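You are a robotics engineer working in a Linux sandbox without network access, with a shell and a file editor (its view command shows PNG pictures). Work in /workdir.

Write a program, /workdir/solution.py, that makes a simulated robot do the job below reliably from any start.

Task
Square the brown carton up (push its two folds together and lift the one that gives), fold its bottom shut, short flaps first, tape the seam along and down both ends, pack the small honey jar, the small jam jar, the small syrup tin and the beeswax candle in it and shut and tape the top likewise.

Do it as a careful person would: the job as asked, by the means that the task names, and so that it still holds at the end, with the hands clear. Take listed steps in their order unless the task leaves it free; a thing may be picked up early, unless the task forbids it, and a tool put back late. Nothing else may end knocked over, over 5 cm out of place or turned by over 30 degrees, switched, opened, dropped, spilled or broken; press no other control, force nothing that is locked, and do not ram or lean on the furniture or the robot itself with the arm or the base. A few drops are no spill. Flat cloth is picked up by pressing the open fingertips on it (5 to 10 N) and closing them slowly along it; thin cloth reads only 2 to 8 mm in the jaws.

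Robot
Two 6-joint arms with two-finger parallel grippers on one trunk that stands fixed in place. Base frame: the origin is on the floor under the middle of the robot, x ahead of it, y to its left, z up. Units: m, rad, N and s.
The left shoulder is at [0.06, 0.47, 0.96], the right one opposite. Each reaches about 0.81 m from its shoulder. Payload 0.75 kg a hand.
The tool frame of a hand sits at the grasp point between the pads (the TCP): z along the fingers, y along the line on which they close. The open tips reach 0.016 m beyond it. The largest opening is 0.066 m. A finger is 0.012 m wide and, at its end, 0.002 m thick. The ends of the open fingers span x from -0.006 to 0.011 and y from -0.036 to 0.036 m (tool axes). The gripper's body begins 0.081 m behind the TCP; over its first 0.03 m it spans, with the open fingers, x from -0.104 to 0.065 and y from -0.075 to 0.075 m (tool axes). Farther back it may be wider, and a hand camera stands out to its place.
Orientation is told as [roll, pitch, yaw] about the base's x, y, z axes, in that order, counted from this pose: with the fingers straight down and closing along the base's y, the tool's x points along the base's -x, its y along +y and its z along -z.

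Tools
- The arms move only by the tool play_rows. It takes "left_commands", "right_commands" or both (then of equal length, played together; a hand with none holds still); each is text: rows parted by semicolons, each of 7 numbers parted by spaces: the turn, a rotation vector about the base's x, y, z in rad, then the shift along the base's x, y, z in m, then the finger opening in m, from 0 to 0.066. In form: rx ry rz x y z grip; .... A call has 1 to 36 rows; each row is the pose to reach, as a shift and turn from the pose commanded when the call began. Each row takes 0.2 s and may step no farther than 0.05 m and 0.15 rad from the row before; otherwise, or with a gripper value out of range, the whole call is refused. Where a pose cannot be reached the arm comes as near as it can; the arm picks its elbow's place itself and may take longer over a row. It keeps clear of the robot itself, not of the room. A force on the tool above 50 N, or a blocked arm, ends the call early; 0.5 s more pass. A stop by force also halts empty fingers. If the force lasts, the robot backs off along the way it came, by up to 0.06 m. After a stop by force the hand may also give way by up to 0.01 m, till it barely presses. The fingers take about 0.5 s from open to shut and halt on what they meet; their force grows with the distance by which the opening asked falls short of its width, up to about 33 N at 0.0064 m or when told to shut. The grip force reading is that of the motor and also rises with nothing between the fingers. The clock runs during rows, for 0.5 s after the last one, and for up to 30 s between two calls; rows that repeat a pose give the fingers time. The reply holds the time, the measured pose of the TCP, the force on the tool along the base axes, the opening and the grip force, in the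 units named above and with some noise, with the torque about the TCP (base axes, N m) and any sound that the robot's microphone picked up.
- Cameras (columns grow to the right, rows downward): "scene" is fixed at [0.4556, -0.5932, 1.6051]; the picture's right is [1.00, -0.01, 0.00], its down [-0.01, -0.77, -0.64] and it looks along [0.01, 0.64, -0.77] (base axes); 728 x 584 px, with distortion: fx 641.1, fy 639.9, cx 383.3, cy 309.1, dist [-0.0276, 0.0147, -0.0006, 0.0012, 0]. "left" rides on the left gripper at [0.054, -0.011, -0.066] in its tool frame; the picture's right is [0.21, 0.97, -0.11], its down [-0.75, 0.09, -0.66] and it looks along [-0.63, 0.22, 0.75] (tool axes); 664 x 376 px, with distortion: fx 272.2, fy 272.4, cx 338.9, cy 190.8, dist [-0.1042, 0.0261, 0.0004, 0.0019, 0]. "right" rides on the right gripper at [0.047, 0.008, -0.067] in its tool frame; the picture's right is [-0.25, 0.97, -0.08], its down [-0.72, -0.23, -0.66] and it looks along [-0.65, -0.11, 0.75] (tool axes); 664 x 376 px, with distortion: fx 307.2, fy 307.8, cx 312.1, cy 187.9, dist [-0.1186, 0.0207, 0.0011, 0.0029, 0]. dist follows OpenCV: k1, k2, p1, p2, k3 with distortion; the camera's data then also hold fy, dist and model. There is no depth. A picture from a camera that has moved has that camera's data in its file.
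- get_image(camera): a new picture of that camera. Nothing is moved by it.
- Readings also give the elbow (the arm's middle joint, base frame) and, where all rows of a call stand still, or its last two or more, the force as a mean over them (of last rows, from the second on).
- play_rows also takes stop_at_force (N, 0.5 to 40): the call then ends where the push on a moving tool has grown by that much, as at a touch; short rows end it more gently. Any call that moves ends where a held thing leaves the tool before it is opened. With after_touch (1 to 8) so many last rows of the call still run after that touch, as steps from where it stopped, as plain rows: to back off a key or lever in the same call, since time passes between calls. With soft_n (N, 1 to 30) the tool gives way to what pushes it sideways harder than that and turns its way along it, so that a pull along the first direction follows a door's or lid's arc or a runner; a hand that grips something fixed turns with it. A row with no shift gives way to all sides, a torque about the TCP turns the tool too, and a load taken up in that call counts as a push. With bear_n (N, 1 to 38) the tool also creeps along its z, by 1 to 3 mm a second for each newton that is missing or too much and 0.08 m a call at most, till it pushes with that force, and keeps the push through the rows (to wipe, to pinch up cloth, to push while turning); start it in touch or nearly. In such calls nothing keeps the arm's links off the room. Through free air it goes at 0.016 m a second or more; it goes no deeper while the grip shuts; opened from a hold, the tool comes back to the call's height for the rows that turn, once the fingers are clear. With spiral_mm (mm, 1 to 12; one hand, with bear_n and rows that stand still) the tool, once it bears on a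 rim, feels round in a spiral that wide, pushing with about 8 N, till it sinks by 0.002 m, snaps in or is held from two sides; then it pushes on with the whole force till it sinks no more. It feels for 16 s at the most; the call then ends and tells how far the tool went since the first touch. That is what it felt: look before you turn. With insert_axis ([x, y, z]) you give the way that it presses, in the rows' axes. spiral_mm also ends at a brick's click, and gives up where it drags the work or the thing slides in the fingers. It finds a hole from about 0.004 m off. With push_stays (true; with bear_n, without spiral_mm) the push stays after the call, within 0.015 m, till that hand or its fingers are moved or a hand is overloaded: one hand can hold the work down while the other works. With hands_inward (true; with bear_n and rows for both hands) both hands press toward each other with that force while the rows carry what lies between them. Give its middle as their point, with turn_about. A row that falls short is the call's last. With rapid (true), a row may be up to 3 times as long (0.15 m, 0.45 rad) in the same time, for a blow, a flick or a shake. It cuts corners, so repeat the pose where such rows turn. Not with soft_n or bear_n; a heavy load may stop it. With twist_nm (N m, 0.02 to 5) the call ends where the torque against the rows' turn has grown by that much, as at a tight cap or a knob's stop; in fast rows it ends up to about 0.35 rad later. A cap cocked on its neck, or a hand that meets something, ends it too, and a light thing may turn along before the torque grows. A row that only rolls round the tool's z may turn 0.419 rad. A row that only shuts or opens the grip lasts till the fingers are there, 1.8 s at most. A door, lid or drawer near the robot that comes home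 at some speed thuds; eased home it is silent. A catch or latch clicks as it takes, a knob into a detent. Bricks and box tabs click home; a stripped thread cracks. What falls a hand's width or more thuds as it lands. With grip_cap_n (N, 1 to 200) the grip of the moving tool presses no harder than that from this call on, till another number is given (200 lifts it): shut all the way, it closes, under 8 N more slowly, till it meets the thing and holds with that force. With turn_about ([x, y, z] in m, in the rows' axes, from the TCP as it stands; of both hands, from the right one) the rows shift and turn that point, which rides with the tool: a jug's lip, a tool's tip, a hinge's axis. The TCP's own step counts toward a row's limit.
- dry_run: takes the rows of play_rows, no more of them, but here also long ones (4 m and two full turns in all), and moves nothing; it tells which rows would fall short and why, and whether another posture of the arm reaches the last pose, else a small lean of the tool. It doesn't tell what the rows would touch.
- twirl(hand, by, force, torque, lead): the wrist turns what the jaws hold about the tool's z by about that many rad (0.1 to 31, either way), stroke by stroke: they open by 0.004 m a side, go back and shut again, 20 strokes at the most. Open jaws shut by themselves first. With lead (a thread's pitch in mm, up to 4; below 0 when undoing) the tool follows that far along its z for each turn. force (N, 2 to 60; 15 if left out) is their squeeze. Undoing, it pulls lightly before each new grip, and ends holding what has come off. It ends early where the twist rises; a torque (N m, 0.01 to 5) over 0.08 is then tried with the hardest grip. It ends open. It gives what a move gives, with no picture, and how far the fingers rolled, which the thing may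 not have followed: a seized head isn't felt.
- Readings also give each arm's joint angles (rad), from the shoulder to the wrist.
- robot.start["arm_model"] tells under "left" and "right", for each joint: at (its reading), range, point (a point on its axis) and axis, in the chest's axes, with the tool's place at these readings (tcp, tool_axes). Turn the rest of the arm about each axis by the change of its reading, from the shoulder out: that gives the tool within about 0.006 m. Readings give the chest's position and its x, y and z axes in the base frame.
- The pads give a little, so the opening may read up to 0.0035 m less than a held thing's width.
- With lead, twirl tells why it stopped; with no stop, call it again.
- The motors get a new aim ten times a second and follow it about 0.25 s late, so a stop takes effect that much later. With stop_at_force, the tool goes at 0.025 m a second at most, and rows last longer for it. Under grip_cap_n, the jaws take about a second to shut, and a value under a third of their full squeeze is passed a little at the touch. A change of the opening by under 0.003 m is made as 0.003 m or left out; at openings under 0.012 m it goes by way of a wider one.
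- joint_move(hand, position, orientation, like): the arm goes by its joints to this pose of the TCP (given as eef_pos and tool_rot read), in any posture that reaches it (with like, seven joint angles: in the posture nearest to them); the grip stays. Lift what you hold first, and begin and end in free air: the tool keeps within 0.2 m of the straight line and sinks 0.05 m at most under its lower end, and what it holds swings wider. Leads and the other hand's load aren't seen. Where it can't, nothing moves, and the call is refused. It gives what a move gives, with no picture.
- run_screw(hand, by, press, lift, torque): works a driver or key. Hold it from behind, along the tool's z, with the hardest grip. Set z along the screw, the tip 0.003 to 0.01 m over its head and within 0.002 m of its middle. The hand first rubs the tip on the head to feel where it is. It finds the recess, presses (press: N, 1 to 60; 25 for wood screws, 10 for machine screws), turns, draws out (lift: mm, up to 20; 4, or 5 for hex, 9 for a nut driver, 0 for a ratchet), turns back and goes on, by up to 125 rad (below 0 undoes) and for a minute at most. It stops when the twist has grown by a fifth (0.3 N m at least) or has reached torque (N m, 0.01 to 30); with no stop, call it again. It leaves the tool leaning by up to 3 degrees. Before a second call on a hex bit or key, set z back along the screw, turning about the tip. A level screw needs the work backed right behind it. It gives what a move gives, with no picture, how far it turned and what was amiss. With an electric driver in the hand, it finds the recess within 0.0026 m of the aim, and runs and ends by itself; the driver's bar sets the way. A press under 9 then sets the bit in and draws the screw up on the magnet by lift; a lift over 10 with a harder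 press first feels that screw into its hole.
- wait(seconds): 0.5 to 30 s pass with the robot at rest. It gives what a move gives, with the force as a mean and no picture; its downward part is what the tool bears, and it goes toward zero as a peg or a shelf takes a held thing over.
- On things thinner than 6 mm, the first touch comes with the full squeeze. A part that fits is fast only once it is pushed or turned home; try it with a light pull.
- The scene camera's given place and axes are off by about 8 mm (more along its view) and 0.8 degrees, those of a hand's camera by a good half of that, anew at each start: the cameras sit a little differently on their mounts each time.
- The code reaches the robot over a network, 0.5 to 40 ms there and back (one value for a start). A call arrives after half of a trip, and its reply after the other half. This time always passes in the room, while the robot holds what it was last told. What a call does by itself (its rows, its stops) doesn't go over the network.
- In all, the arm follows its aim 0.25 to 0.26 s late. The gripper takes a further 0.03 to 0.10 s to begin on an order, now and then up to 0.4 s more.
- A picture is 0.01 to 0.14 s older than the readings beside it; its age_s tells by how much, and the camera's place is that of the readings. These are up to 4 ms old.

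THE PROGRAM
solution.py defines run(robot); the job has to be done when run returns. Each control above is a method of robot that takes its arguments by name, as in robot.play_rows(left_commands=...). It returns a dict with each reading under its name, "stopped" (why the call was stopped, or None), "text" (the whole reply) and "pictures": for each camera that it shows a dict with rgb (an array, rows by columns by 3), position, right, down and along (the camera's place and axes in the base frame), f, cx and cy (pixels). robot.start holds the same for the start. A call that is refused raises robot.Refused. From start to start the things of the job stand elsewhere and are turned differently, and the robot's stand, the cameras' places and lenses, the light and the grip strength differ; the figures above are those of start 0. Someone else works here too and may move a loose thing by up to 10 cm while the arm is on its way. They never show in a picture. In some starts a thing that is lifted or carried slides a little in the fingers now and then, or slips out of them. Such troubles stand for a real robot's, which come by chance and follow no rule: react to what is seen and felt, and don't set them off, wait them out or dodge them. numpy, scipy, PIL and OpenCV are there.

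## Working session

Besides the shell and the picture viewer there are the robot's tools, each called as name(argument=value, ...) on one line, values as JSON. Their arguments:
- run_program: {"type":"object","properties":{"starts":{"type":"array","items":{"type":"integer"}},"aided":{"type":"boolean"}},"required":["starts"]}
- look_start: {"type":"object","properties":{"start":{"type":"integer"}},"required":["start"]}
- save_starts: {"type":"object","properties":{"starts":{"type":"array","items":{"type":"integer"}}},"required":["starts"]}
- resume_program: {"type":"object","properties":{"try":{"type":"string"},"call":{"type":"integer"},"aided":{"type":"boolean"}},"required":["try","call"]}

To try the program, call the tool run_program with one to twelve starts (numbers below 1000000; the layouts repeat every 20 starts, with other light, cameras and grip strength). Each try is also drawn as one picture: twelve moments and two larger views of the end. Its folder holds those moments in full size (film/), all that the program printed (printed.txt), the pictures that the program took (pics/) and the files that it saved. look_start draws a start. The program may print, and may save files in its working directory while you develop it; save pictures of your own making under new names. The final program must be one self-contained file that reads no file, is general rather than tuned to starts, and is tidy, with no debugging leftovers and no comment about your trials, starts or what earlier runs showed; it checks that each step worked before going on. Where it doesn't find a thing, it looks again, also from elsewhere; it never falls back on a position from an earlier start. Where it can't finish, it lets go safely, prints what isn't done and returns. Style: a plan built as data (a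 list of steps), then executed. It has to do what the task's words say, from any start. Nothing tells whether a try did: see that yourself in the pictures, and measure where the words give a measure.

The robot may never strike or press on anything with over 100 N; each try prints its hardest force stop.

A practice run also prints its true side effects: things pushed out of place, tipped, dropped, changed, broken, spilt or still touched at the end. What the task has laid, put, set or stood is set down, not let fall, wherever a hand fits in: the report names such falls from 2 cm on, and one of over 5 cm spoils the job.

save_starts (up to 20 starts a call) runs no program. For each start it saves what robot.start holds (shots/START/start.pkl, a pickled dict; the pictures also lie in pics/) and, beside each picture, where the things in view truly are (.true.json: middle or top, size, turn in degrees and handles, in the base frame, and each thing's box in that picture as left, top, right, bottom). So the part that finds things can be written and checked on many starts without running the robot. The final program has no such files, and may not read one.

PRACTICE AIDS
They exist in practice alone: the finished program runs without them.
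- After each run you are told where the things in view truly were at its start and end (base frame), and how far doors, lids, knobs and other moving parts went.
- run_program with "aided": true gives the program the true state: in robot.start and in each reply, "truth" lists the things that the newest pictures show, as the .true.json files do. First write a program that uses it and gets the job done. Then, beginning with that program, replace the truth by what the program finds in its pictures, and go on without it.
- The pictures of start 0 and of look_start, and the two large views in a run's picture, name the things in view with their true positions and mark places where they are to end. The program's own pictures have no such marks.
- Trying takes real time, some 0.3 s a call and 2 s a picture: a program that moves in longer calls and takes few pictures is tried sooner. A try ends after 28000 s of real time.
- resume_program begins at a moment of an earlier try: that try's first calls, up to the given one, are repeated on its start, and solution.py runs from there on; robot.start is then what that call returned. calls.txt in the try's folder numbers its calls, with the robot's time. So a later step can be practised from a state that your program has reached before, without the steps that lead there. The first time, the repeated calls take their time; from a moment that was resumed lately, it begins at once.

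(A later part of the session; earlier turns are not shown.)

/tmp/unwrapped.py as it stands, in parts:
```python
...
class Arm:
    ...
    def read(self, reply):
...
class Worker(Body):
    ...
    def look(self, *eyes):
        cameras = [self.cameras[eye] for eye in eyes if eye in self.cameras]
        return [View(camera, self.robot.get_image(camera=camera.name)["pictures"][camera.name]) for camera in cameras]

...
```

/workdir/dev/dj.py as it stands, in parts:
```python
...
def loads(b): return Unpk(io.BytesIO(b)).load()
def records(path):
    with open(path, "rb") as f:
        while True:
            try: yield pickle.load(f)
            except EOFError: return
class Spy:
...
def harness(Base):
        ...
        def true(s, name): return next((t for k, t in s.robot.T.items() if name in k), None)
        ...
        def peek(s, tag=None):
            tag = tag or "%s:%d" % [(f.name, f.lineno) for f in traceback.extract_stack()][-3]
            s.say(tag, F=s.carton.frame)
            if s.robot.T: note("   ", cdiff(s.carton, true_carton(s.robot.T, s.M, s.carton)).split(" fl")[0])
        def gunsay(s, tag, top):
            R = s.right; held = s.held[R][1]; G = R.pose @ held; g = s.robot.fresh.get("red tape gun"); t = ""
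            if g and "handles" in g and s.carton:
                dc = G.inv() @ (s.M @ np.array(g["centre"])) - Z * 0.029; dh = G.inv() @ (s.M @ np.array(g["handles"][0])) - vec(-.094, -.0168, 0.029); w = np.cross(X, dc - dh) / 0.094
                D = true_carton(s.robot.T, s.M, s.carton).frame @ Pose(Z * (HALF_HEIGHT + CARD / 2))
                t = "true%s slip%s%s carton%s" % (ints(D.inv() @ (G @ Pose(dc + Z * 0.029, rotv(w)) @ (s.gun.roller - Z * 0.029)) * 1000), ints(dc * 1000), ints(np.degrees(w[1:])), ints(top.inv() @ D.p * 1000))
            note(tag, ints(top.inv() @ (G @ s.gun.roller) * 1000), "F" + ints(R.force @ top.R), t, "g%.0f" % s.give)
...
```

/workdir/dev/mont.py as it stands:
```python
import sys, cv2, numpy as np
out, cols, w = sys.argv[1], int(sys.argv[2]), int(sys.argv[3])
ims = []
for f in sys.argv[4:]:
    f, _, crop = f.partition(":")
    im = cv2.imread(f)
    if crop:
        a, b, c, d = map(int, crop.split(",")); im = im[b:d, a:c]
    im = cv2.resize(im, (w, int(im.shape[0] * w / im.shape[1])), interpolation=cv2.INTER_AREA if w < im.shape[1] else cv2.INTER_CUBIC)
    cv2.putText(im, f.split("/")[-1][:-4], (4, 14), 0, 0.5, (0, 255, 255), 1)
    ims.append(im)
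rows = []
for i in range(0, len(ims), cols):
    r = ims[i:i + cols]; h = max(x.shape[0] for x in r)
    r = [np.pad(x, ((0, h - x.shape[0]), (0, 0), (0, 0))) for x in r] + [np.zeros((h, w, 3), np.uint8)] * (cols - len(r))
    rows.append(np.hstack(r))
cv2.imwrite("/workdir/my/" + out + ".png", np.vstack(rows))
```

run_program(starts=[1010,1011,1012,1013,1014,1015,1016,1017,1018,1019])

```text
start 1010: the program ran to its end; ended at 979 s after 469 calls; force stops 0; side effects: none; picture: runs/170_start1010/film.png
truly, at the start (base frame, m): brown carton middle [0.432, 0.001, 0.741], turned -101.0 degrees; small honey jar middle [0.551, -0.329, 0.773], turned -87.0 degrees; brown carton inside top [0.389, 0.01, 0.827], turned -101.0 degrees; small jam jar middle [0.328, 0.307, 0.77], turned -108.0 degrees; small syrup tin middle [0.553, 0.254, 0.774], turned 112.0 degrees; beeswax candle middle [0.384, -0.319, 0.768], turned -48.0 degrees; brown carton left bottom flap middle [0.351, 0.053, 0.747], turned to 0.0 degrees (shut 90.0, open 0.0); brown carton front bottom flap middle [0.34, 0.02, 0.741], turned to 0.0 degrees (shut 90.0, open 0.0); brown carton left wall middle [0.439, 0.036, 0.747], turned to 2.0 degrees (shut 90.0, open 0.0); brown carton back bottom flap middle [0.307, -0.147, 0.75], turned to 0.0 degrees (shut 90.0, open 0.0); brown carton back wall middle [0.399, -0.165, 0.75], turned to 178.0 degrees (shut 90.0, open 0.0); brown carton left top flap middle [0.527, 0.018, 0.747], turned to 0.0 degrees (shut 90.0, open 0.0); brown carton back top flap middle [0.491, -0.184, 0.75], turned to 0.0 degrees (shut 90.0, open 0.0); brown carton front top flap middle [0.524, -0.017, 0.741], turned to 0.0 degrees (shut 90.0, open 0.0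)
truly, at the end (base frame, m): brown carton middle [0.447, -0.012, 0.791], turned -49.0 degrees; red tape gun middle [0.409, -0.48, 0.768], turned -18.0 degrees; brown carton back top flap middle [0.349, -0.099, 0.842], turned to 90.2 degrees (shut 90.0, open 0.0); brown carton back wall middle [0.317, -0.127, 0.791], turned to 90.5 degrees (shut 90.0, open 0.0); brown carton right top flap middle [0.433, -0.129, 0.838], turned to 90.0 degrees (shut 90.0, open 0.0); brown carton right wall middle [0.462, -0.161, 0.791], turned to 89.5 degrees (shut 90.0, open 0.0)
truly, parts that move: brown carton left bottom flap turns from 90 (shut) to 0 (open) degrees: 0 at the start, 0 to 148.8 on the way, 89.7 at the end; brown carton front bottom flap turns from 90 (shut) to 0 (open) degrees: 0 at the start, -1.3 to 90.3 on the way, 90 at the end; brown carton left wall turns from 90 (shut) to 0 (open) degrees: 2 at the start, 2 to 98.9 on the way, 89.5 at the end; brown carton back bottom flap turns from 90 (shut) to 0 (open) degrees: 0 at the start, -1.4 to 90.3 on the way, 90 at the end; brown carton back wall turns from 90 (shut) to 0 (open) degrees: 178 at the start, 81.1 to 178 on the way, 90.5 at the end; brown carton left top flap turns from 90 (shut) to 0 (open) degrees: 0 at the start, 0 to 149.6 on the way, 90 at the end; brown carton back top flap turns from 90 (shut) to 0 (open) degrees: 0 at the start, -10.2 to 90.3 on the way, 90.2 at the end; brown carton front top flap turns from 90 (shut) to 0 (open) degrees: 0 at the start, -12.2 to 90.3 on the way, 90.3 at the end
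The job is done.

start 1011: the program ran to its end; ended at 1050 s after 503 calls; force stops 0; side effects: none; picture: runs/170_start1011/film.png
truly, at the start (base frame, m): brown carton middle [0.381, -0.037, 0.746], turned -85.0 degrees; small honey jar middle [0.366, -0.355, 0.779], turned -151.0 degrees; brown carton inside top [0.337, -0.04, 0.833], turned -85.0 degrees; small jam jar middle [0.637, -0.384, 0.776], turned 58.0 degrees; small syrup tin middle [0.475, 0.291, 0.78], turned 8.0 degrees; beeswax candle middle [0.436, 0.157, 0.773], turned 2.0 degrees; brown carton back bottom flap middle [0.301, -0.214, 0.756], turned to 0.0 degrees (shut 90.0, open 0.0); brown carton back wall middle [0.395, -0.206, 0.756], turned to 178.0 degrees (shut 90.0, open 0.0); brown carton front bottom flap middle [0.288, -0.044, 0.746], turned to 0.0 degrees (shut 90.0, open 0.0); brown carton left bottom flap middle [0.289, -0.009, 0.753], turned to 0.0 degrees (shut 90.0, open 0.0); brown carton left wall middle [0.378, -0.002, 0.753], turned to 2.0 degrees (shut 90.0, open 0.0); brown carton back top flap middle [0.488, -0.198, 0.756], turned to 0.0 degrees (shut 90.0, open 0.0); brown carton front top flap middle [0.475, -0.029, 0.746], turned to 0.0 degrees (shut 90.0, open 0.0); brown carton left top flap middle [0.468, 0.006, 0.753], turned to 0.0 degrees (shut 90.0, open 0.0); carton leaflet middle [0.73, -0.112, 0.877], turned -106.0 degrees
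truly, at the end (base frame, m): brown carton middle [0.413, -0.019, 0.797], turned -52.0 degrees; red tape gun middle [0.379, -0.521, 0.774], turned 1.0 degrees; brown carton right top flap middle [0.393, -0.134, 0.844], turned to 90.0 degrees (shut 90.0, open 0.0); brown carton right wall middle [0.419, -0.168, 0.797], turned to 90.1 degrees (shut 90.0, open 0.0); brown carton back top flap middle [0.31, -0.099, 0.847], turned to 90.2 degrees (shut 90.0, open 0.0); brown carton back wall middle [0.276, -0.125, 0.797], turned to 89.9 degrees (shut 90.0, open 0.0)
truly, parts that move: brown carton back bottom flap turns from 90 (shut) to 0 (open) degrees: 0 at the start, -0.8 to 90.3 on the way, 90 at the end; brown carton back wall turns from 90 (shut) to 0 (open) degrees: 178 at the start, 83.1 to 178 on the way, 89.9 at the end; brown carton front bottom flap turns from 90 (shut) to 0 (open) degrees: 0 at the start, -0.2 to 90.3 on the way, 90 at the end; brown carton left bottom flap turns from 90 (shut) to 0 (open) degrees: 0 at the start, 0 to 148.6 on the way, 89.7 at the end; brown carton left wall turns from 90 (shut) to 0 (open) degrees: 2 at the start, 2 to 96.9 on the way, 90.1 at the end; brown carton back top flap turns from 90 (shut) to 0 (open) degrees: 0 at the start, -10.6 to 90.3 on the way, 90.2 at the end; brown carton front top flap turns from 90 (shut) to 0 (open) degrees: 0 at the start, -12.3 to 90.3 on the way, 90.3 at the end; brown carton left top flap turns from 90 (shut) to 0 (open) degrees: 0 at the start, 0 to 150 on the way, 90 at the end
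The job is done.

start 1012: the program ran to its end; ended at 1051 s after 513 calls; force stops 0; side effects: none; picture: runs/170_start1012/film.png
truly, at the start (base frame, m): brown carton middle [0.47, -0.013, 0.735], turned -87.0 degrees; small honey jar middle [0.598, 0.182, 0.767], turned -10.0 degrees; brown carton inside top [0.426, -0.016, 0.822], turned -87.0 degrees; small jam jar middle [0.678, -0.378, 0.764], turned 4.0 degrees; small syrup tin middle [0.472, -0.345, 0.769], turned -77.0 degrees; beeswax candle middle [0.684, 0.157, 0.763], turned -61.0 degrees; brown carton left bottom flap middle [0.378, 0.016, 0.742], turned to 0.0 degrees (shut 90.0, open 0.0); brown carton left wall middle [0.468, 0.022, 0.742], turned to 2.0 degrees (shut 90.0, open 0.0); brown carton front bottom flap middle [0.377, -0.019, 0.735], turned to 0.0 degrees (shut 90.0, open 0.0); brown carton left top flap middle [0.558, 0.027, 0.742], turned to 0.0 degrees (shut 90.0, open 0.0); brown carton back bottom flap middle [0.387, -0.189, 0.745], turned to 0.0 degrees (shut 90.0, open 0.0); brown carton front top flap middle [0.564, -0.008, 0.735], turned to 0.0 degrees (shut 90.0, open 0.0); brown carton back wall middle [0.48, -0.183, 0.745], turned to 178.0 degrees (shut 90.0, open 0.0); brown carton back top flap middle [0.574, -0.177, 0.745], turned to 0.0 degrees (shut 90.0, open 0.0)
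truly, at the end (base frame, m): brown carton middle [0.507, -0.007, 0.786], turned -47.0 degrees; brown carton back wall middle [0.382, -0.128, 0.786], turned to 91.0 degrees (shut 90.0, open 0.0); brown carton back top flap middle [0.414, -0.098, 0.836], turned to 90.2 degrees (shut 90.0, open 0.0); brown carton right top flap middle [0.498, -0.125, 0.832], turned to 90.0 degrees (shut 90.0, open 0.0); red tape gun middle [0.603, -0.522, 0.762], turned 54.0 degrees
truly, parts that move: brown carton left bottom flap turns from 90 (shut) to 0 (open) degrees: 0 at the start, 0 to 148.8 on the way, 89.7 at the end; brown carton left wall turns from 90 (shut) to 0 (open) degrees: 2 at the start, 2 to 95.3 on the way, 89 at the end; brown carton front bottom flap turns from 90 (shut) to 0 (open) degrees: 0 at the start, 0 to 90.3 on the way, 90 at the end; brown carton left top flap turns from 90 (shut) to 0 (open) degrees: 0 at the start, 0 to 149.1 on the way, 90 at the end; brown carton back bottom flap turns from 90 (shut) to 0 (open) degrees: 0 at the start, -1.1 to 90.3 on the way, 90 at the end; brown carton front top flap turns from 90 (shut) to 0 (open) degrees: 0 at the start, -9.5 to 90.3 on the way, 90.3 at the end; brown carton back wall turns from 90 (shut) to 0 (open) degrees: 178 at the start, 84.7 to 178 on the way, 91 at the end; brown carton back top flap turns from 90 (shut) to 0 (open) degrees: 0 at the start, -11.4 to 90.3 on the way, 90.2 at the end
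The job is done.

start 1013: the program ran to its end; ended at 980 s after 475 calls; force stops 0; side effects: none; picture: runs/170_start1013/film.png
truly, at the start (base frame, m): brown carton middle [0.444, 0.042, 0.735], turned -107.0 degrees; small honey jar middle [0.374, -0.336, 0.767], turned 171.0 degrees; brown carton inside top [0.402, 0.055, 0.821], turned -107.0 degrees; small jam jar middle [0.673, -0.358, 0.764], turned -95.0 degrees; small syrup tin middle [0.667, 0.221, 0.768], turned -142.0 degrees; beeswax candle middle [0.449, 0.247, 0.763], turned 96.0 degrees; brown carton back bottom flap middle [0.305, -0.094, 0.745], turned to 0.0 degrees (shut 90.0, open 0.0); brown carton back wall middle [0.395, -0.121, 0.745], turned to 178.0 degrees (shut 90.0, open 0.0); brown carton left bottom flap middle [0.368, 0.101, 0.742], turned to 0.0 degrees (shut 90.0, open 0.0); brown carton front bottom flap middle [0.355, 0.069, 0.735], turned to 0.0 degrees (shut 90.0, open 0.0); brown carton back top flap middle [0.485, -0.148, 0.745], turned to 0.0 degrees (shut 90.0, open 0.0); brown carton left wall middle [0.455, 0.075, 0.742], turned to 2.0 degrees (shut 90.0, open 0.0); brown carton front top flap middle [0.534, 0.014, 0.735], turned to 0.0 degrees (shut 90.0, open 0.0); brown carton left top flap middle [0.541, 0.049, 0.742], turned to 0.0 degrees (shut 90.0, open 0.0)
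truly, at the end (base frame, m): brown carton middle [0.46, -0.01, 0.785], turned -49.0 degrees; red tape gun middle [0.494, -0.508, 0.762], turned -41.0 degrees; brown carton back top flap middle [0.362, -0.097, 0.836], turned to 90.2 degrees (shut 90.0, open 0.0); brown carton back wall middle [0.33, -0.125, 0.785], turned to 90.1 degrees (shut 90.0, open 0.0); brown carton right top flap middle [0.447, -0.127, 0.832], turned to 90.0 degrees (shut 90.0, open 0.0); brown carton right wall middle [0.476, -0.159, 0.785], turned to 89.9 degrees (shut 90.0, open 0.0)
truly, parts that move: brown carton back bottom flap turns from 90 (shut) to 0 (open) degrees: 0 at the start, -1.4 to 90.3 on the way, 90 at the end; brown carton back wall turns from 90 (shut) to 0 (open) degrees: 178 at the start, 84.4 to 178 on the way, 90.1 at the end; brown carton left bottom flap turns from 90 (shut) to 0 (open) degrees: 0 at the start, 0 to 148.6 on the way, 89.7 at the end; brown carton front bottom flap turns from 90 (shut) to 0 (open) degrees: 0 at the start, 0 to 90.3 on the way, 90 at the end; brown carton back top flap turns from 90 (shut) to 0 (open) degrees: 0 at the start, -10 to 90.3 on the way, 90.2 at the end; brown carton left wall turns from 90 (shut) to 0 (open) degrees: 2 at the start, 2 to 95.6 on the way, 89.9 at the end; brown carton front top flap turns from 90 (shut) to 0 (open) degrees: 0 at the start, -11.7 to 90.3 on the way, 90.3 at the end; brown carton left top flap turns from 90 (shut) to 0 (open) degrees: 0 at the start, 0 to 149.8 on the way, 90 at the end
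The job is done.

start 1014: the program ran to its end; ended at 404 s after 201 calls; force stops 0; side effects: gift tape gun is still touched; picture: runs/170_start1014/film.png
truly, at the start (base frame, m): brown carton middle [0.427, 0.095, 0.736], turned -103.0 degrees; small honey jar middle [0.278, 0.257, 0.768], turned 31.0 degrees; brown carton inside top [0.383, 0.105, 0.823], turned -103.0 degrees; small jam jar middle [0.535, -0.313, 0.765], turned -167.0 degrees; small syrup tin middle [0.387, 0.31, 0.77], turned -9.0 degrees; beeswax candle middle [0.296, -0.29, 0.763], turned 106.0 degrees; brown carton back wall middle [0.388, -0.07, 0.746], turned to 178.0 degrees (shut 90.0, open 0.0); brown carton back bottom flap middle [0.297, -0.049, 0.746], turned to 0.0 degrees (shut 90.0, open 0.0); brown carton back top flap middle [0.479, -0.092, 0.746], turned to 0.0 degrees (shut 90.0, open 0.0); brown carton left bottom flap middle [0.347, 0.15, 0.743], turned to 0.0 degrees (shut 90.0, open 0.0); brown carton left wall middle [0.435, 0.129, 0.743], turned to 2.0 degrees (shut 90.0, open 0.0); brown carton front bottom flap middle [0.335, 0.117, 0.736], turned to 0.0 degrees (shut 90.0, open 0.0); brown carton left top flap middle [0.522, 0.109, 0.743], turned to 0.0 degrees (shut 90.0, open 0.0); brown carton front top flap middle [0.518, 0.074, 0.736], turned to 0.0 degrees (shut 90.0, open 0.0); red tape gun middle [0.425, -0.421, 0.763], turned -2.0 degrees; carton leaflet middle [0.717, 0.044, 0.867], turned -87.0 degrees
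truly, at the end (base frame, m): brown carton middle [0.357, -0.12, 0.871], turned -47.0 degrees; small honey jar middle [0.278, 0.257, 0.768], turned 31.0 degrees; brown carton inside top [0.421, -0.061, 0.915], turned -47.0 degrees; small jam jar middle [0.535, -0.313, 0.765], turned -167.0 degrees; small syrup tin middle [0.326, 0.378, 0.77], turned -9.0 degrees; beeswax candle middle [0.296, -0.29, 0.763], turned 106.0 degrees; red tape gun middle [0.43, -0.421, 0.763], turned -1.0 degrees; brown carton right top flap middle [0.506, -0.152, 0.781], turned to -0.0 degrees (shut 90.0, open 0.0); brown carton front top flap middle [0.357, -0.12, 0.777], turned to 0.1 degrees (shut 90.0, open 0.0); brown carton right wall middle [0.506, -0.151, 0.871], turned to 88.3 degrees (shut 90.0, open 0.0); brown carton right bottom flap middle [0.477, -0.119, 0.918], turned to 88.5 degrees (shut 90.0, open 0.0); apple middle [0.515, -0.763, 0.732], turned 97.0 degrees; brown carton front bottom flap middle [0.383, -0.097, 0.947], turned to 53.3 degrees (shut 90.0, open 0.0); apple middle [0.611, -0.766, 0.734], turned 96.0 degrees; brown carton back top flap middle [0.486, -0.006, 0.777], turned to 2.0 degrees (shut 90.0, open 0.0); brown carton back bottom flap middle [0.463, -0.027, 0.95], turned to 48.8 degrees (shut 90.0, open 0.0)
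truly, parts that move: brown carton back wall turns from 90 (shut) to 0 (open) degrees: 178 at the start, 83.3 to 178 on the way, 91.6 at the end; brown carton back bottom flap turns from 90 (shut) to 0 (open) degrees: 0 at the start, -1.6 to 90.3 on the way, 48.8 at the end; brown carton back top flap turns from 90 (shut) to 0 (open) degrees: 0 at the start, -1.5 to 3.6 on the way, 2 at the end; brown carton left bottom flap turns from 90 (shut) to 0 (open) degrees: 0 at the start, 0 to 149.4 on the way, 88.7 at the end; brown carton left wall turns from 90 (shut) to 0 (open) degrees: 2 at the start, 2 to 96.7 on the way, 88.4 at the end; brown carton front bottom flap turns from 90 (shut) to 0 (open) degrees: 0 at the start, -0.3 to 90.3 on the way, 53.3 at the end; brown carton left top flap turns from 90 (shut) to 0 (open) degrees: 0 at the start, 0 to 0 on the way, 0 at the end; brown carton front top flap turns from 90 (shut) to 0 (open) degrees: 0 at the start, -1.2 to 3 on the way, 0.1 at the end
Could not tape the bottom: the tape does not take on the seam
Could not take the hands clear: something is under the tape gun
Could not take the hands clear: something is under the tape gun
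Could not take the hands clear: something is under the tape gun
Not done: tape the bottom; turn the carton over; bend the top's long flaps out; pack the honey jar; pack the jam jar; pack the syrup tin; pack the candle; fold the top's first short flap; fold the top's other flaps; tape the top; take the hands clear

start 1015: the program ran to its end; ended at 1029 s after 514 calls; force stops 0; side effects: none; picture: runs/170_start1015/film.png
truly, at the start (base frame, m): small honey jar middle [0.365, -0.369, 0.765], turned -106.0 degrees; brown carton inside top [0.402, -0.012, 0.82], turned -98.0 degrees; small jam jar middle [0.65, 0.203, 0.762], turned -90.0 degrees; small syrup tin middle [0.668, -0.295, 0.767], turned -20.0 degrees; beeswax candle middle [0.511, 0.196, 0.761], turned -111.0 degrees; brown carton left bottom flap middle [0.362, 0.03, 0.74], turned to 0.0 degrees (shut 90.0, open 0.0); brown carton front bottom flap middle [0.353, -0.004, 0.733], turned to 0.0 degrees (shut 90.0, open 0.0); brown carton left wall middle [0.451, 0.016, 0.74], turned to 2.0 degrees (shut 90.0, open 0.0); brown carton back bottom flap middle [0.328, -0.173, 0.743], turned to 0.0 degrees (shut 90.0, open 0.0); brown carton right bottom flap middle [0.327, -0.208, 0.736], turned to -0.0 degrees (shut 90.0, open 0.0); brown carton back wall middle [0.421, -0.186, 0.743], turned to 178.0 degrees (shut 90.0, open 0.0); brown carton right wall middle [0.416, -0.221, 0.736], turned to 2.0 degrees (shut 90.0, open 0.0); brown carton left top flap middle [0.54, 0.003, 0.74], turned to 0.0 degrees (shut 90.0, open 0.0); brown carton back top flap middle [0.514, -0.2, 0.743], turned to 0.0 degrees (shut 90.0, open 0.0); brown carton front top flap middle [0.539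, -0.032, 0.733], turned to 0.0 degrees (shut 90.0, open 0.0); brown carton right top flap middle [0.505, -0.234, 0.736], turned to -0.0 degrees (shut 90.0, open 0.0)
truly, at the end (base frame, m): brown carton middle [0.464, 0.0, 0.784], turned -46.0 degrees; brown carton back wall middle [0.343, -0.124, 0.784], turned to 91.7 degrees (shut 90.0, open 0.0); brown carton back top flap middle [0.374, -0.094, 0.834], turned to 90.2 degrees (shut 90.0, open 0.0); brown carton right top flap middle [0.457, -0.119, 0.83], turned to 90.0 degrees (shut 90.0, open 0.0); brown carton right wall middle [0.488, -0.149, 0.784], turned to 88.3 degrees (shut 90.0, open 0.0); red tape gun middle [0.587, -0.523, 0.76], turned -41.0 degrees
truly, parts that move: brown carton left bottom flap turns from 90 (shut) to 0 (open) degrees: 0 at the start, 0 to 148.4 on the way, 89.7 at the end; brown carton front bottom flap turns from 90 (shut) to 0 (open) degrees: 0 at the start, -0.7 to 90.3 on the way, 90 at the end; brown carton left wall turns from 90 (shut) to 0 (open) degrees: 2 at the start, 2 to 98.3 on the way, 88.3 at the end; brown carton back bottom flap turns from 90 (shut) to 0 (open) degrees: 0 at the start, -1.5 to 90.3 on the way, 90 at the end; brown carton right bottom flap turns from 90 (shut) to 0 (open) degrees: -0 at the start, -0 to 98 on the way, 89.7 at the end; brown carton back wall turns from 90 (shut) to 0 (open) degrees: 178 at the start, 81.7 to 178 on the way, 91.7 at the end; brown carton right wall turns from 90 (shut) to 0 (open) degrees: 2 at the start, 2 to 98.3 on the way, 88.3 at the end; brown carton left top flap turns from 90 (shut) to 0 (open) degrees: 0 at the start, 0 to 148.9 on the way, 90 at the end
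The job is done.

start 1016: the program ran to its end; ended at 1008 s after 481 calls; force stops 0; side effects: none; picture: runs/170_start1016/film.png
truly, at the start (base frame, m): brown carton middle [0.416, 0.063, 0.733], turned -83.0 degrees; small honey jar middle [0.71, -0.224, 0.766], turned 157.0 degrees; brown carton inside top [0.371, 0.058, 0.82], turned -83.0 degrees; small jam jar middle [0.439, -0.287, 0.763], turned 106.0 degrees; small syrup tin middle [0.354, 0.277, 0.767], turned 40.0 degrees; beeswax candle middle [0.552, 0.247, 0.76], turned -174.0 degrees; brown carton back bottom flap middle [0.344, -0.117, 0.743], turned to 0.0 degrees (shut 90.0, open 0.0); brown carton right bottom flap middle [0.352, -0.151, 0.736], turned to -0.0 degrees (shut 90.0, open 0.0); brown carton back wall middle [0.437, -0.105, 0.743], turned to 178.0 degrees (shut 90.0, open 0.0); brown carton right wall middle [0.441, -0.14, 0.736], turned to 2.0 degrees (shut 90.0, open 0.0); brown carton left wall middle [0.411, 0.098, 0.74], turned to 2.0 degrees (shut 90.0, open 0.0); brown carton front bottom flap middle [0.322, 0.051, 0.733], turned to 0.0 degrees (shut 90.0, open 0.0); brown carton left top flap middle [0.5, 0.109, 0.74], turned to 0.0 degrees (shut 90.0, open 0.0); brown carton left bottom flap middle [0.322, 0.087, 0.74], turned to 0.0 degrees (shut 90.0, open 0.0); brown carton back top flap middle [0.53, -0.094, 0.743], turned to 0.0 degrees (shut 90.0, open 0.0); brown carton right top flap middle [0.53, -0.129, 0.736], turned to -0.0 degrees (shut 90.0, open 0.0)
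truly, at the end (base frame, m): brown carton middle [0.481, -0.009, 0.784], turned -52.0 degrees; red tape gun middle [0.548, -0.402, 0.761], turned 0.0 degrees; brown carton back top flap middle [0.381, -0.093, 0.835], turned to 90.2 degrees (shut 90.0, open 0.0); brown carton back wall middle [0.347, -0.119, 0.784], turned to 91.7 degrees (shut 90.0, open 0.0); brown carton right top flap middle [0.461, -0.127, 0.831], turned to 90.0 degrees (shut 90.0, open 0.0); brown carton right wall middle [0.489, -0.16, 0.784], turned to 88.3 degrees (shut 90.0, open 0.0)
truly, parts that move: brown carton back bottom flap turns from 90 (shut) to 0 (open) degrees: 0 at the start, -1.4 to 90.3 on the way, 90 at the end; brown carton right bottom flap turns from 90 (shut) to 0 (open) degrees: -0 at the start, -0 to 96 on the way, 89.7 at the end; brown carton back wall turns from 90 (shut) to 0 (open) degrees: 178 at the start, 84 to 178 on the way, 91.7 at the end; brown carton right wall turns from 90 (shut) to 0 (open) degrees: 2 at the start, 2 to 96 on the way, 88.3 at the end; brown carton left wall turns from 90 (shut) to 0 (open) degrees: 2 at the start, 2 to 96 on the way, 88.3 at the end; brown carton front bottom flap turns from 90 (shut) to 0 (open) degrees: 0 at the start, -0.5 to 90.3 on the way, 90 at the end; brown carton left top flap turns from 90 (shut) to 0 (open) degrees: 0 at the start, 0 to 148.5 on the way, 90 at the end; brown carton left bottom flap turns from 90 (shut) to 0 (open) degrees: 0 at the start, 0 to 138.7 on the way, 89.7 at the end
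The job is done.

start 1017: the program ran to its end; ended at 1064 s after 494 calls; force stops 0; side effects: none; picture: runs/170_start1017/film.png
truly, at the start (base frame, m): brown carton middle [0.462, -0.03, 0.736], turned -112.0 degrees; small honey jar middle [0.543, 0.199, 0.768], turned -14.0 degrees; brown carton inside top [0.42, -0.013, 0.823], turned -112.0 degrees; small jam jar middle [0.362, -0.368, 0.765], turned 153.0 degrees; small syrup tin middle [0.6, -0.336, 0.77], turned 118.0 degrees; beeswax candle middle [0.634, 0.213, 0.762], turned -167.0 degrees; brown carton back bottom flap middle [0.311, -0.152, 0.746], turned to 0.0 degrees (shut 90.0, open 0.0); brown carton back wall middle [0.398, -0.188, 0.746], turned to 178.0 degrees (shut 90.0, open 0.0); brown carton front bottom flap middle [0.375, 0.005, 0.736], turned to 0.0 degrees (shut 90.0, open 0.0); brown carton left bottom flap middle [0.392, 0.036, 0.743], turned to 0.0 degrees (shut 90.0, open 0.0); brown carton left wall middle [0.475, 0.002, 0.743], turned to 2.0 degrees (shut 90.0, open 0.0); brown carton back top flap middle [0.485, -0.223, 0.746], turned to 0.0 degrees (shut 90.0, open 0.0)
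truly, at the end (base frame, m): brown carton middle [0.46, -0.009, 0.786], turned -49.0 degrees; red tape gun middle [0.536, -0.535, 0.763], turned -24.0 degrees; brown carton back wall middle [0.329, -0.123, 0.786], turned to 90.2 degrees (shut 90.0, open 0.0); brown carton back top flap middle [0.362, -0.095, 0.837], turned to 90.2 degrees (shut 90.0, open 0.0); brown carton right top flap middle [0.446, -0.125, 0.833], turned to 90.0 degrees (shut 90.0, open 0.0); brown carton right wall middle [0.475, -0.158, 0.786], turned to 89.8 degrees (shut 90.0, open 0.0)
truly, parts that move: brown carton back bottom flap turns from 90 (shut) to 0 (open) degrees: 0 at the start, -2.1 to 90.3 on the way, 90 at the end; brown carton back wall turns from 90 (shut) to 0 (open) degrees: 178 at the start, 77 to 178 on the way, 90.2 at the end; brown carton front bottom flap turns from 90 (shut) to 0 (open) degrees: 0 at the start, -1.5 to 90.3 on the way, 90 at the end; brown carton left bottom flap turns from 90 (shut) to 0 (open) degrees: 0 at the start, 0 to 148.4 on the way, 89.7 at the end; brown carton left wall turns from 90 (shut) to 0 (open) degrees: 2 at the start, 2 to 103 on the way, 89.8 at the end; brown carton back top flap turns from 90 (shut) to 0 (open) degrees: 0 at the start, -9.9 to 90.3 on the way, 90.2 at the end; brown carton right bottom flap turns from 90 (shut) to 0 (open) degrees: -0 at the start, -0 to 101.4 on the way, 89.7 at the end; brown carton front top flap turns from 90 (shut) to 0 (open) degrees: 0 at the start, -10.4 to 90.3 on the way, 90.3 at the end
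Could not pack the candle: no hand gets the candle into the carton
The job is done.

start 1018: the program ran to its end; ended at 1006 s after 477 calls; force stops 0; side effects: none; picture: runs/170_start1018/film.png
truly, at the start (base frame, m): brown carton middle [0.432, 0.033, 0.738], turned -85.0 degrees; small honey jar middle [0.64, 0.286, 0.771], turned -42.0 degrees; brown carton inside top [0.388, 0.029, 0.825], turned -85.0 degrees; small jam jar middle [0.405, -0.379, 0.768], turned -94.0 degrees; small syrup tin middle [0.581, -0.296, 0.772], turned 60.0 degrees; beeswax candle middle [0.412, 0.337, 0.765], turned 126.0 degrees; brown carton left bottom flap middle [0.339, 0.06, 0.745], turned to 0.0 degrees (shut 90.0, open 0.0); brown carton back bottom flap middle [0.354, -0.145, 0.748], turned to 0.0 degrees (shut 90.0, open 0.0); brown carton left wall middle [0.429, 0.068, 0.745], turned to 2.0 degrees (shut 90.0, open 0.0); brown carton front bottom flap middle [0.339, 0.024, 0.738], turned to 0.0 degrees (shut 90.0, open 0.0); brown carton back wall middle [0.448, -0.136, 0.748], turned to 178.0 degrees (shut 90.0, open 0.0); brown carton left top flap middle [0.519, 0.076, 0.745], turned to 0.0 degrees (shut 90.0, open 0.0); brown carton front top flap middle [0.526, 0.041, 0.738], turned to 0.0 degrees (shut 90.0, open 0.0); brown carton back top flap middle [0.541, -0.128, 0.748], turned to 0.0 degrees (shut 90.0, open 0.0)
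truly, at the end (base frame, m): brown carton middle [0.465, -0.008, 0.789], turned -47.0 degrees; brown carton back wall middle [0.341, -0.129, 0.789], turned to 91.2 degrees (shut 90.0, open 0.0); brown carton back top flap middle [0.372, -0.1, 0.84], turned to 90.2 degrees (shut 90.0, open 0.0); red tape gun middle [0.574, -0.481, 0.766], turned 45.0 degrees; brown carton right wall middle [0.487, -0.157, 0.789], turned to 88.8 degrees (shut 90.0, open 0.0)
truly, parts that move: brown carton left bottom flap turns from 90 (shut) to 0 (open) degrees: 0 at the start, 0 to 136.6 on the way, 89.7 at the end; brown carton back bottom flap turns from 90 (shut) to 0 (open) degrees: 0 at the start, -1.2 to 90.3 on the way, 90 at the end; brown carton left wall turns from 90 (shut) to 0 (open) degrees: 2 at the start, 2 to 95.7 on the way, 88.8 at the end; brown carton front bottom flap turns from 90 (shut) to 0 (open) degrees: 0 at the start, -0.4 to 90.3 on the way, 90 at the end; brown carton back wall turns from 90 (shut) to 0 (open) degrees: 178 at the start, 84.3 to 178 on the way, 91.2 at the end; brown carton left top flap turns from 90 (shut) to 0 (open) degrees: 0 at the start, 0 to 148.3 on the way, 90 at the end; brown carton front top flap turns from 90 (shut) to 0 (open) degrees: 0 at the start, -13 to 90.3 on the way, 90.3 at the end; brown carton back top flap turns from 90 (shut) to 0 (open) degrees: 0 at the start, -11.4 to 90.3 on the way, 90.2 at the end
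The job is done.

start 1019: the program ran to its end; ended at 1019 s after 493 calls; force stops 0; side effects: none; picture: runs/170_start1019/film.png
truly, at the start (base frame, m): brown carton middle [0.483, 0.007, 0.74], turned -115.0 degrees; small honey jar middle [0.467, 0.236, 0.772], turned -171.0 degrees; brown carton inside top [0.442, 0.026, 0.827], turned -115.0 degrees; small jam jar middle [0.536, 0.163, 0.769], turned -10.0 degrees; small syrup tin middle [0.555, -0.388, 0.774], turned 31.0 degrees; beeswax candle middle [0.41, -0.324, 0.768], turned -176.0 degrees; brown carton back bottom flap middle [0.326, -0.107, 0.75], turned to 0.0 degrees (shut 90.0, open 0.0); brown carton right bottom flap middle [0.314, -0.141, 0.743], turned to -0.0 degrees (shut 90.0, open 0.0); brown carton back wall middle [0.41, -0.147, 0.75], turned to 178.0 degrees (shut 90.0, open 0.0); brown carton left bottom flap middle [0.416, 0.077, 0.747], turned to 0.0 degrees (shut 90.0, open 0.0); brown carton front bottom flap middle [0.398, 0.047, 0.74], turned to 0.0 degrees (shut 90.0, open 0.0); brown carton back top flap middle [0.495, -0.187, 0.75], turned to 0.0 degrees (shut 90.0, open 0.0); brown carton left wall middle [0.498, 0.039, 0.747], turned to 2.0 degrees (shut 90.0, open 0.0); brown carton front top flap middle [0.568, -0.033, 0.74], turned to 0.0 degrees (shut 90.0, open 0.0); brown carton left top flap middle [0.579, 0.0, 0.747], turned to 0.0 degrees (shut 90.0, open 0.0)
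truly, at the end (base frame, m): brown carton middle [0.436, -0.013, 0.791], turned -49.0 degrees; red tape gun middle [0.44, -0.524, 0.767], turned 40.0 degrees; brown carton right top flap middle [0.423, -0.133, 0.837], turned to 90.0 degrees (shut 90.0, open 0.0); brown carton back top flap middle [0.342, -0.104, 0.841], turned to 90.2 degrees (shut 90.0, open 0.0); brown carton back wall middle [0.31, -0.132, 0.791], turned to 92.3 degrees (shut 90.0, open 0.0); brown carton right wall middle [0.453, -0.164, 0.791], turned to 87.7 degrees (shut 90.0, open 0.0)
truly, parts that move: brown carton back bottom flap turns from 90 (shut) to 0 (open) degrees: 0 at the start, -1.3 to 90.3 on the way, 90 at the end; brown carton right bottom flap turns from 90 (shut) to 0 (open) degrees: -0 at the start, -0 to 100.3 on the way, 89.7 at the end; brown carton back wall turns from 90 (shut) to 0 (open) degrees: 178 at the start, 84 to 178 on the way, 92.3 at the end; brown carton left bottom flap turns from 90 (shut) to 0 (open) degrees: 0 at the start, 0 to 141.3 on the way, 89.7 at the end; brown carton front bottom flap turns from 90 (shut) to 0 (open) degrees: 0 at the start, -0.5 to 90.3 on the way, 90 at the end; brown carton back top flap turns from 90 (shut) to 0 (open) degrees: 0 at the start, -11.3 to 90.3 on the way, 90.2 at the end; brown carton left wall turns from 90 (shut) to 0 (open) degrees: 2 at the start, 2 to 96 on the way, 87.7 at the end; brown carton front top flap turns from 90 (shut) to 0 (open) degrees: 0 at the start, -13 to 90.3 on the way, 90.3 at the end
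The job is done.
```

```bash
cd /workdir/dev; tail -62 ../runs/170_start1014/calls.txt | awk '{printf "%s:%s%s ", $1, $2, substr($4,1,1)}'; ls ../runs/170_start1014/film; python3 mont.py a 4 480 ../runs/170_start1014/film/{08,09,10,11}_*.png; ./mkd tape
```

```text
140:260.7g 141:260.7g 142:264.5p 143:268.4p 144:268.4g 145:268.5g 146:270.0p 147:272.9p 148:273.7p 149:277.2p 150:285.1p 151:286.4j 152:289.2p 153:289.2g 154:289.2g 155:294.9p 156:299.1p 157:302.9p 158:303.8p 159:304.5p 160:305.6p 161:310.9p 162:314.2p 163:317.4p 164:319.3p 165:320.2p 166:321.6p 167:322.9p 168:324.2p 169:330.9p 170:332.9p 171:335.8p 172:339.8p 173:341.7p 174:344.6p 175:348.6p 176:350.5p 177:353.4p 178:357.6p 179:359.5p 180:362.4p 181:363.8p 182:365.1p 183:369.1p 184:369.8p 185:374.3p 186:375.7j 187:383.5p 188:386.8p 189:387.6p 190:388.3p 191:389.2p 192:389.9p 193:391.9p 194:395.2p 195:395.9p 196:396.7p 197:397.6p 198:398.3p 199:400.3p 200:403.6p 201:404.3p 00_0s.png
01_21s.png
02_46s.png
03_91s.png
04_117s.png
05_149s.png
06_173s.png
07_213s.png
08_255s.png
09_289s.png
10_340s.png
11_404s.png
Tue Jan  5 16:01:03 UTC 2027
```

View /workdir/my/a.png

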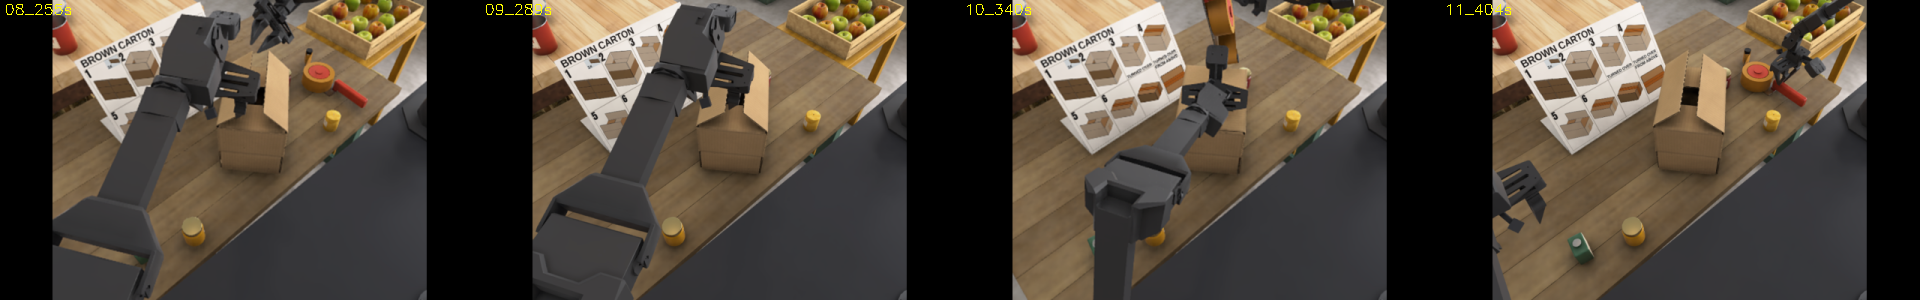

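run_program(starts=[1014], aided=true)

```text
start 1014: the program ran to its end; ended at 399 s after 196 calls; force stops 0; side effects: none; picture: runs/171_start1014/film.png
truly, at the start (base frame, m): brown carton middle [0.427, 0.095, 0.736], turned -103.0 degrees; small honey jar middle [0.278, 0.257, 0.768], turned 31.0 degrees; brown carton inside top [0.383, 0.105, 0.823], turned -103.0 degrees; small jam jar middle [0.535, -0.313, 0.765], turned -167.0 degrees; small syrup tin middle [0.387, 0.31, 0.77], turned -9.0 degrees; beeswax candle middle [0.296, -0.29, 0.763], turned 106.0 degrees; brown carton back wall middle [0.388, -0.07, 0.746], turned to 178.0 degrees (shut 90.0, open 0.0); brown carton back bottom flap middle [0.297, -0.049, 0.746], turned to 0.0 degrees (shut 90.0, open 0.0); brown carton back top flap middle [0.479, -0.092, 0.746], turned to 0.0 degrees (shut 90.0, open 0.0); brown carton left bottom flap middle [0.347, 0.15, 0.743], turned to 0.0 degrees (shut 90.0, open 0.0); brown carton left wall middle [0.435, 0.129, 0.743], turned to 2.0 degrees (shut 90.0, open 0.0); brown carton front bottom flap middle [0.335, 0.117, 0.736], turned to 0.0 degrees (shut 90.0, open 0.0); brown carton left top flap middle [0.522, 0.109, 0.743], turned to 0.0 degrees (shut 90.0, open 0.0); brown carton front top flap middle [0.518, 0.074, 0.736], turned to 0.0 degrees (shut 90.0, open 0.0); red tape gun middle [0.425, -0.421, 0.763], turned -2.0 degrees; carton leaflet middle [0.717, 0.044, 0.867], turned -87.0 degrees
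truly, at the end (base frame, m): brown carton middle [0.355, -0.122, 0.871], turned -46.0 degrees; small honey jar middle [0.278, 0.257, 0.768], turned 31.0 degrees; brown carton inside top [0.418, -0.062, 0.915], turned -46.0 degrees; small jam jar middle [0.535, -0.313, 0.765], turned -167.0 degrees; small syrup tin middle [0.325, 0.378, 0.77], turned -9.0 degrees; beeswax candle middle [0.296, -0.29, 0.763], turned 106.0 degrees; brown carton left bottom flap middle [0.364, -0.007, 0.917], turned to 90.2 degrees (shut 90.0, open 0.0); brown carton left wall middle [0.335, 0.025, 0.871], turned to 88.9 degrees (shut 90.0, open 0.0); brown carton right bottom flap middle [0.473, -0.12, 0.917], turned to 90.0 degrees (shut 90.0, open 0.0); brown carton front bottom flap middle [0.386, -0.092, 0.921], turned to 90.2 degrees (shut 90.0, open 0.0); brown carton back bottom flap middle [0.451, -0.034, 0.921], turned to 90.3 degrees (shut 90.0, open 0.0); brown carton right wall middle [0.503, -0.152, 0.871], turned to 88.9 degrees (shut 90.0, open 0.0); brown carton back wall middle [0.483, -0.005, 0.871], turned to 91.1 degrees (shut 90.0, open 0.0); brown carton left top flap middle [0.335, 0.025, 0.781], turned to 0.0 degrees (shut 90.0, open 0.0); brown carton right top flap middle [0.503, -0.152, 0.781], turned to -0.0 degrees (shut 90.0, open 0.0); brown carton front top flap middle [0.354, -0.123, 0.777], turned to -0.8 degrees (shut 90.0, open 0.0)
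truly, parts that move: brown carton back wall turns from 90 (shut) to 0 (open) degrees: 178 at the start, 83.8 to 178 on the way, 91.1 at the end; brown carton back bottom flap turns from 90 (shut) to 0 (open) degrees: 0 at the start, -1.4 to 90.3 on the way, 90.3 at the end; brown carton back top flap turns from 90 (shut) to 0 (open) degrees: 0 at the start, -1.6 to 2.5 on the way, 1.9 at the end; brown carton left bottom flap turns from 90 (shut) to 0 (open) degrees: 0 at the start, 0 to 149.3 on the way, 90.2 at the end; brown carton left wall turns from 90 (shut) to 0 (open) degrees: 2 at the start, 2 to 96.2 on the way, 88.9 at the end; brown carton front bottom flap turns from 90 (shut) to 0 (open) degrees: 0 at the start, -0.1 to 90.3 on the way, 90.2 at the end; brown carton left top flap turns from 90 (shut) to 0 (open) degrees: 0 at the start, 0 to 0 on the way, 0 at the end; brown carton front top flap turns from 90 (shut) to 0 (open) degrees: 0 at the start, -1.3 to 2.6 on the way, -0.8 at the end
reached tape
```

```bash
cd /workdir/dev; sed -n '/MARK aslant/,$p' ../runs/171*/notes.txt | grep -v "easiest\|^    \|straighten_gun\|settled" | cut -c1-130 | head -24; cat > x.py <<'E'
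LOOSE, FROM = 9, "171_start1014"
def run(robot):
    j = harness(Job)(robot); R = j.right
    old = loads(next(m for m in records("/workdir/runs/171_start1014/marks.pkl") if m["tag"] == "start")["state"])
    j.carton = old["carton"]; held = list(old["held"].values())[0][1]; j.held = {R: (j.gun, held, 0.022)}; j.give = 0
    for eye in (j.left, "scene", R): j.look(eye)
    j.robot.fresh = j.robot.T
    j.gunsay("now w%.4f" % R.width, j.carton.top); j.peek("arms"); print(open("notes.txt").read(), j.true("tape gun"))
E
./mkx x.py
```

```text
MARK aslant call 141 t=255.9
again 2 True ta0.99/0(2,0,0)
picked tape gun right w0.022 score 0.99 33.0
MARK gun call 151 t=281.6
fit 0.74
track moved1 (-2,1,0) yaw-0 sh-1/-1 fl(50,84,46,85)/(52,88,46,88)
sagged (8,29,93) F(-9,-4,-7) true(10,21,85) slip(11,4,-2)(1,0) carton(2,-1,0) g0
straight (8,29,93) F(-11,-3,-5) true(3,21,85) slip(10,4,0)(-2,1) carton(2,-1,0) g0
lay_tape:2199 L(-1,22,56) e(-7,-20,57) F(-4,-23,30) R(23,-335,116) e(1,-2,4) F(-8,7,-1) kb=90 kt=2 fb=90 lb=90 lw=89 rb=90
MARK start call 163 t=312.3
TEXT 164 heard: rip
roll (5,-138,-41) F(8,-15,-8) true(-9,-136,-50) slip(9,1,1)(-2,1) carton(6,3,0) g0
roll (5,-137,-30) F(-2,-6,-12) true(-9,-136,-42) slip(9,3,1)(-2,2) carton(6,3,0) g0
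roll (5,-136,-29) F(7,-13,-10) true(-7,-136,-42) slip(9,3,0)(-2,2) carton(6,3,0) g0
TEXT 167 heard: rip
roll (5,-134,-15) F(-1,-7,-12) true(-7,-136,-30) slip(8,4,0)(-2,3) carton(6,3,0) g0
TEXT 168 heard: rip
roll (6,-134,1) F(-2,-7,-12) true(-5,-136,-15) slip(8,4,0)(-1,3) carton(6,3,0) g0
roll (8,-105,37) F(12,-5,-4) true(-3,-116,26) slip(9,5,0)(-1,2) carton(6,1,0) g1
TEXT 170 heard: rip
roll (7,-106,20) F(2,-2,14) true(-8,-116,10) slip(9,4,1)(-2,2) carton(6,1,0) g0
TEXT 171 heard: rip, rip
roll (2,-44,12) F(9,-3,4) true(-11,-54,10) slip(0,4,1)(-2,2) carton(6,1,0) g0
TEXT 173 heard: rip, rip, rip, rip
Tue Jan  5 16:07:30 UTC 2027
```

resume_program(try="170_start1014", call=163, aided=true)

```text
start 1014: the program ran to its end; ended at 317 s after 3 calls; force stops 0; side effects: gift carton back bottom is still touched; gift carton front bottom is still touched; gift tape gun is still touched; picture: runs/172_start1014/film.png
truly, at the start (base frame, m): brown carton middle [0.427, 0.095, 0.736], turned -103.0 degrees; small honey jar middle [0.278, 0.257, 0.768], turned 31.0 degrees; brown carton inside top [0.383, 0.105, 0.823], turned -103.0 degrees; small jam jar middle [0.535, -0.313, 0.765], turned -167.0 degrees; small syrup tin middle [0.387, 0.31, 0.77], turned -9.0 degrees; beeswax candle middle [0.296, -0.29, 0.763], turned 106.0 degrees; brown carton back wall middle [0.388, -0.07, 0.746], turned to 178.0 degrees (shut 90.0, open 0.0); brown carton back bottom flap middle [0.297, -0.049, 0.746], turned to 0.0 degrees (shut 90.0, open 0.0); brown carton back top flap middle [0.479, -0.092, 0.746], turned to 0.0 degrees (shut 90.0, open 0.0); brown carton left bottom flap middle [0.347, 0.15, 0.743], turned to 0.0 degrees (shut 90.0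, open 0.0); brown carton left wall middle [0.435, 0.129, 0.743], turned to 2.0 degrees (shut 90.0, open 0.0); brown carton front bottom flap middle [0.335, 0.117, 0.736], turned to 0.0 degrees (shut 90.0, open 0.0); brown carton left top flap middle [0.522, 0.109, 0.743], turned to 0.0 degrees (shut 90.0, open 0.0); brown carton front top flap middle [0.518, 0.074, 0.736], turned to 0.0 degrees (shut 90.0, open 0.0); red tape gun middle [0.425, -0.421, 0.763], turned -2.0 degrees; carton leaflet middle [0.717, 0.044, 0.867], turned -87.0 degrees
truly, at the end (base frame, m): brown carton middle [0.357, -0.124, 0.871], turned -46.0 degrees; small honey jar middle [0.278, 0.257, 0.768], turned 31.0 degrees; brown carton inside top [0.42, -0.064, 0.915], turned -46.0 degrees; small jam jar middle [0.535, -0.313, 0.765], turned -167.0 degrees; small syrup tin middle [0.326, 0.378, 0.77], turned -9.0 degrees; beeswax candle middle [0.296, -0.29, 0.763], turned 106.0 degrees; brown carton front bottom flap middle [0.389, -0.094, 0.921], turned to 90.3 degrees (shut 90.0, open 0.0); brown carton left bottom flap middle [0.367, -0.009, 0.917], turned to 90.0 degrees (shut 90.0, open 0.0); brown carton back bottom flap middle [0.454, -0.036, 0.921], turned to 90.3 degrees (shut 90.0, open 0.0); red tape gun middle [0.645, -0.278, 0.943], turned 150.0 degrees; brown carton left wall middle [0.337, 0.023, 0.87], turned to 88.9 degrees (shut 90.0, open 0.0); brown carton back wall middle [0.485, -0.006, 0.87], turned to 91.1 degrees (shut 90.0, open 0.0); brown carton left top flap middle [0.337, 0.023, 0.781], turned to 0.0 degrees (shut 90.0, open 0.0); brown carton front top flap middle [0.357, -0.125, 0.777], turned to -1.0 degrees (shut 90.0, open 0.0); carton leaflet middle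 [0.717, 0.044, 0.867], turned -87.0 degrees
truly, parts that move: brown carton back wall turns from 90 (shut) to 0 (open) degrees: 178 at the start, 83.3 to 178 on the way, 91.1 at the end; brown carton back bottom flap turns from 90 (shut) to 0 (open) degrees: 0 at the start, -1.6 to 90.3 on the way, 90.3 at the end; brown carton back top flap turns from 90 (shut) to 0 (open) degrees: 0 at the start, -1.5 to 3.4 on the way, 3.4 at the end; brown carton left bottom flap turns from 90 (shut) to 0 (open) degrees: 0 at the start, 0 to 149.4 on the way, 90 at the end; brown carton left wall turns from 90 (shut) to 0 (open) degrees: 2 at the start, 2 to 96.7 on the way, 88.9 at the end; brown carton front bottom flap turns from 90 (shut) to 0 (open) degrees: 0 at the start, -0.3 to 90.3 on the way, 90.3 at the end; brown carton left top flap turns from 90 (shut) to 0 (open) degrees: 0 at the start, 0 to 0 on the way, 0 at the end; brown carton front top flap turns from 90 (shut) to 0 (open) degrees: 0 at the start, -1 to 3 on the way, -1 at the end
resumed 171_start1014 start 0.0017
now w0.0218 (8,-166,-32) F(-8,7,-1) true(-16,-171,-30) slip(0,0,-18)(-14,0) carton(6,1,0) g0
arms L(0,22,56) e(-7,-20,57) F(-4,-21,30) R(25,-334,116) e(3,-1,3) F(-8,7,-1) kb=90 kt=3 fb=90 lb=90 lw=89 rb=90
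    (-6,-1,0) yaw-1 sh-1/-1
 {'name': 'red tape gun', 'centre': [0.645, -0.278, 0.943], 'size': [0.307, 0.125, 0.058], 'yaw': 150.0, 'tilt': 82, 'foot_top_z': [0.795, 1.091], 'handles': [[0.701, -0.306, 1.014]]}
```

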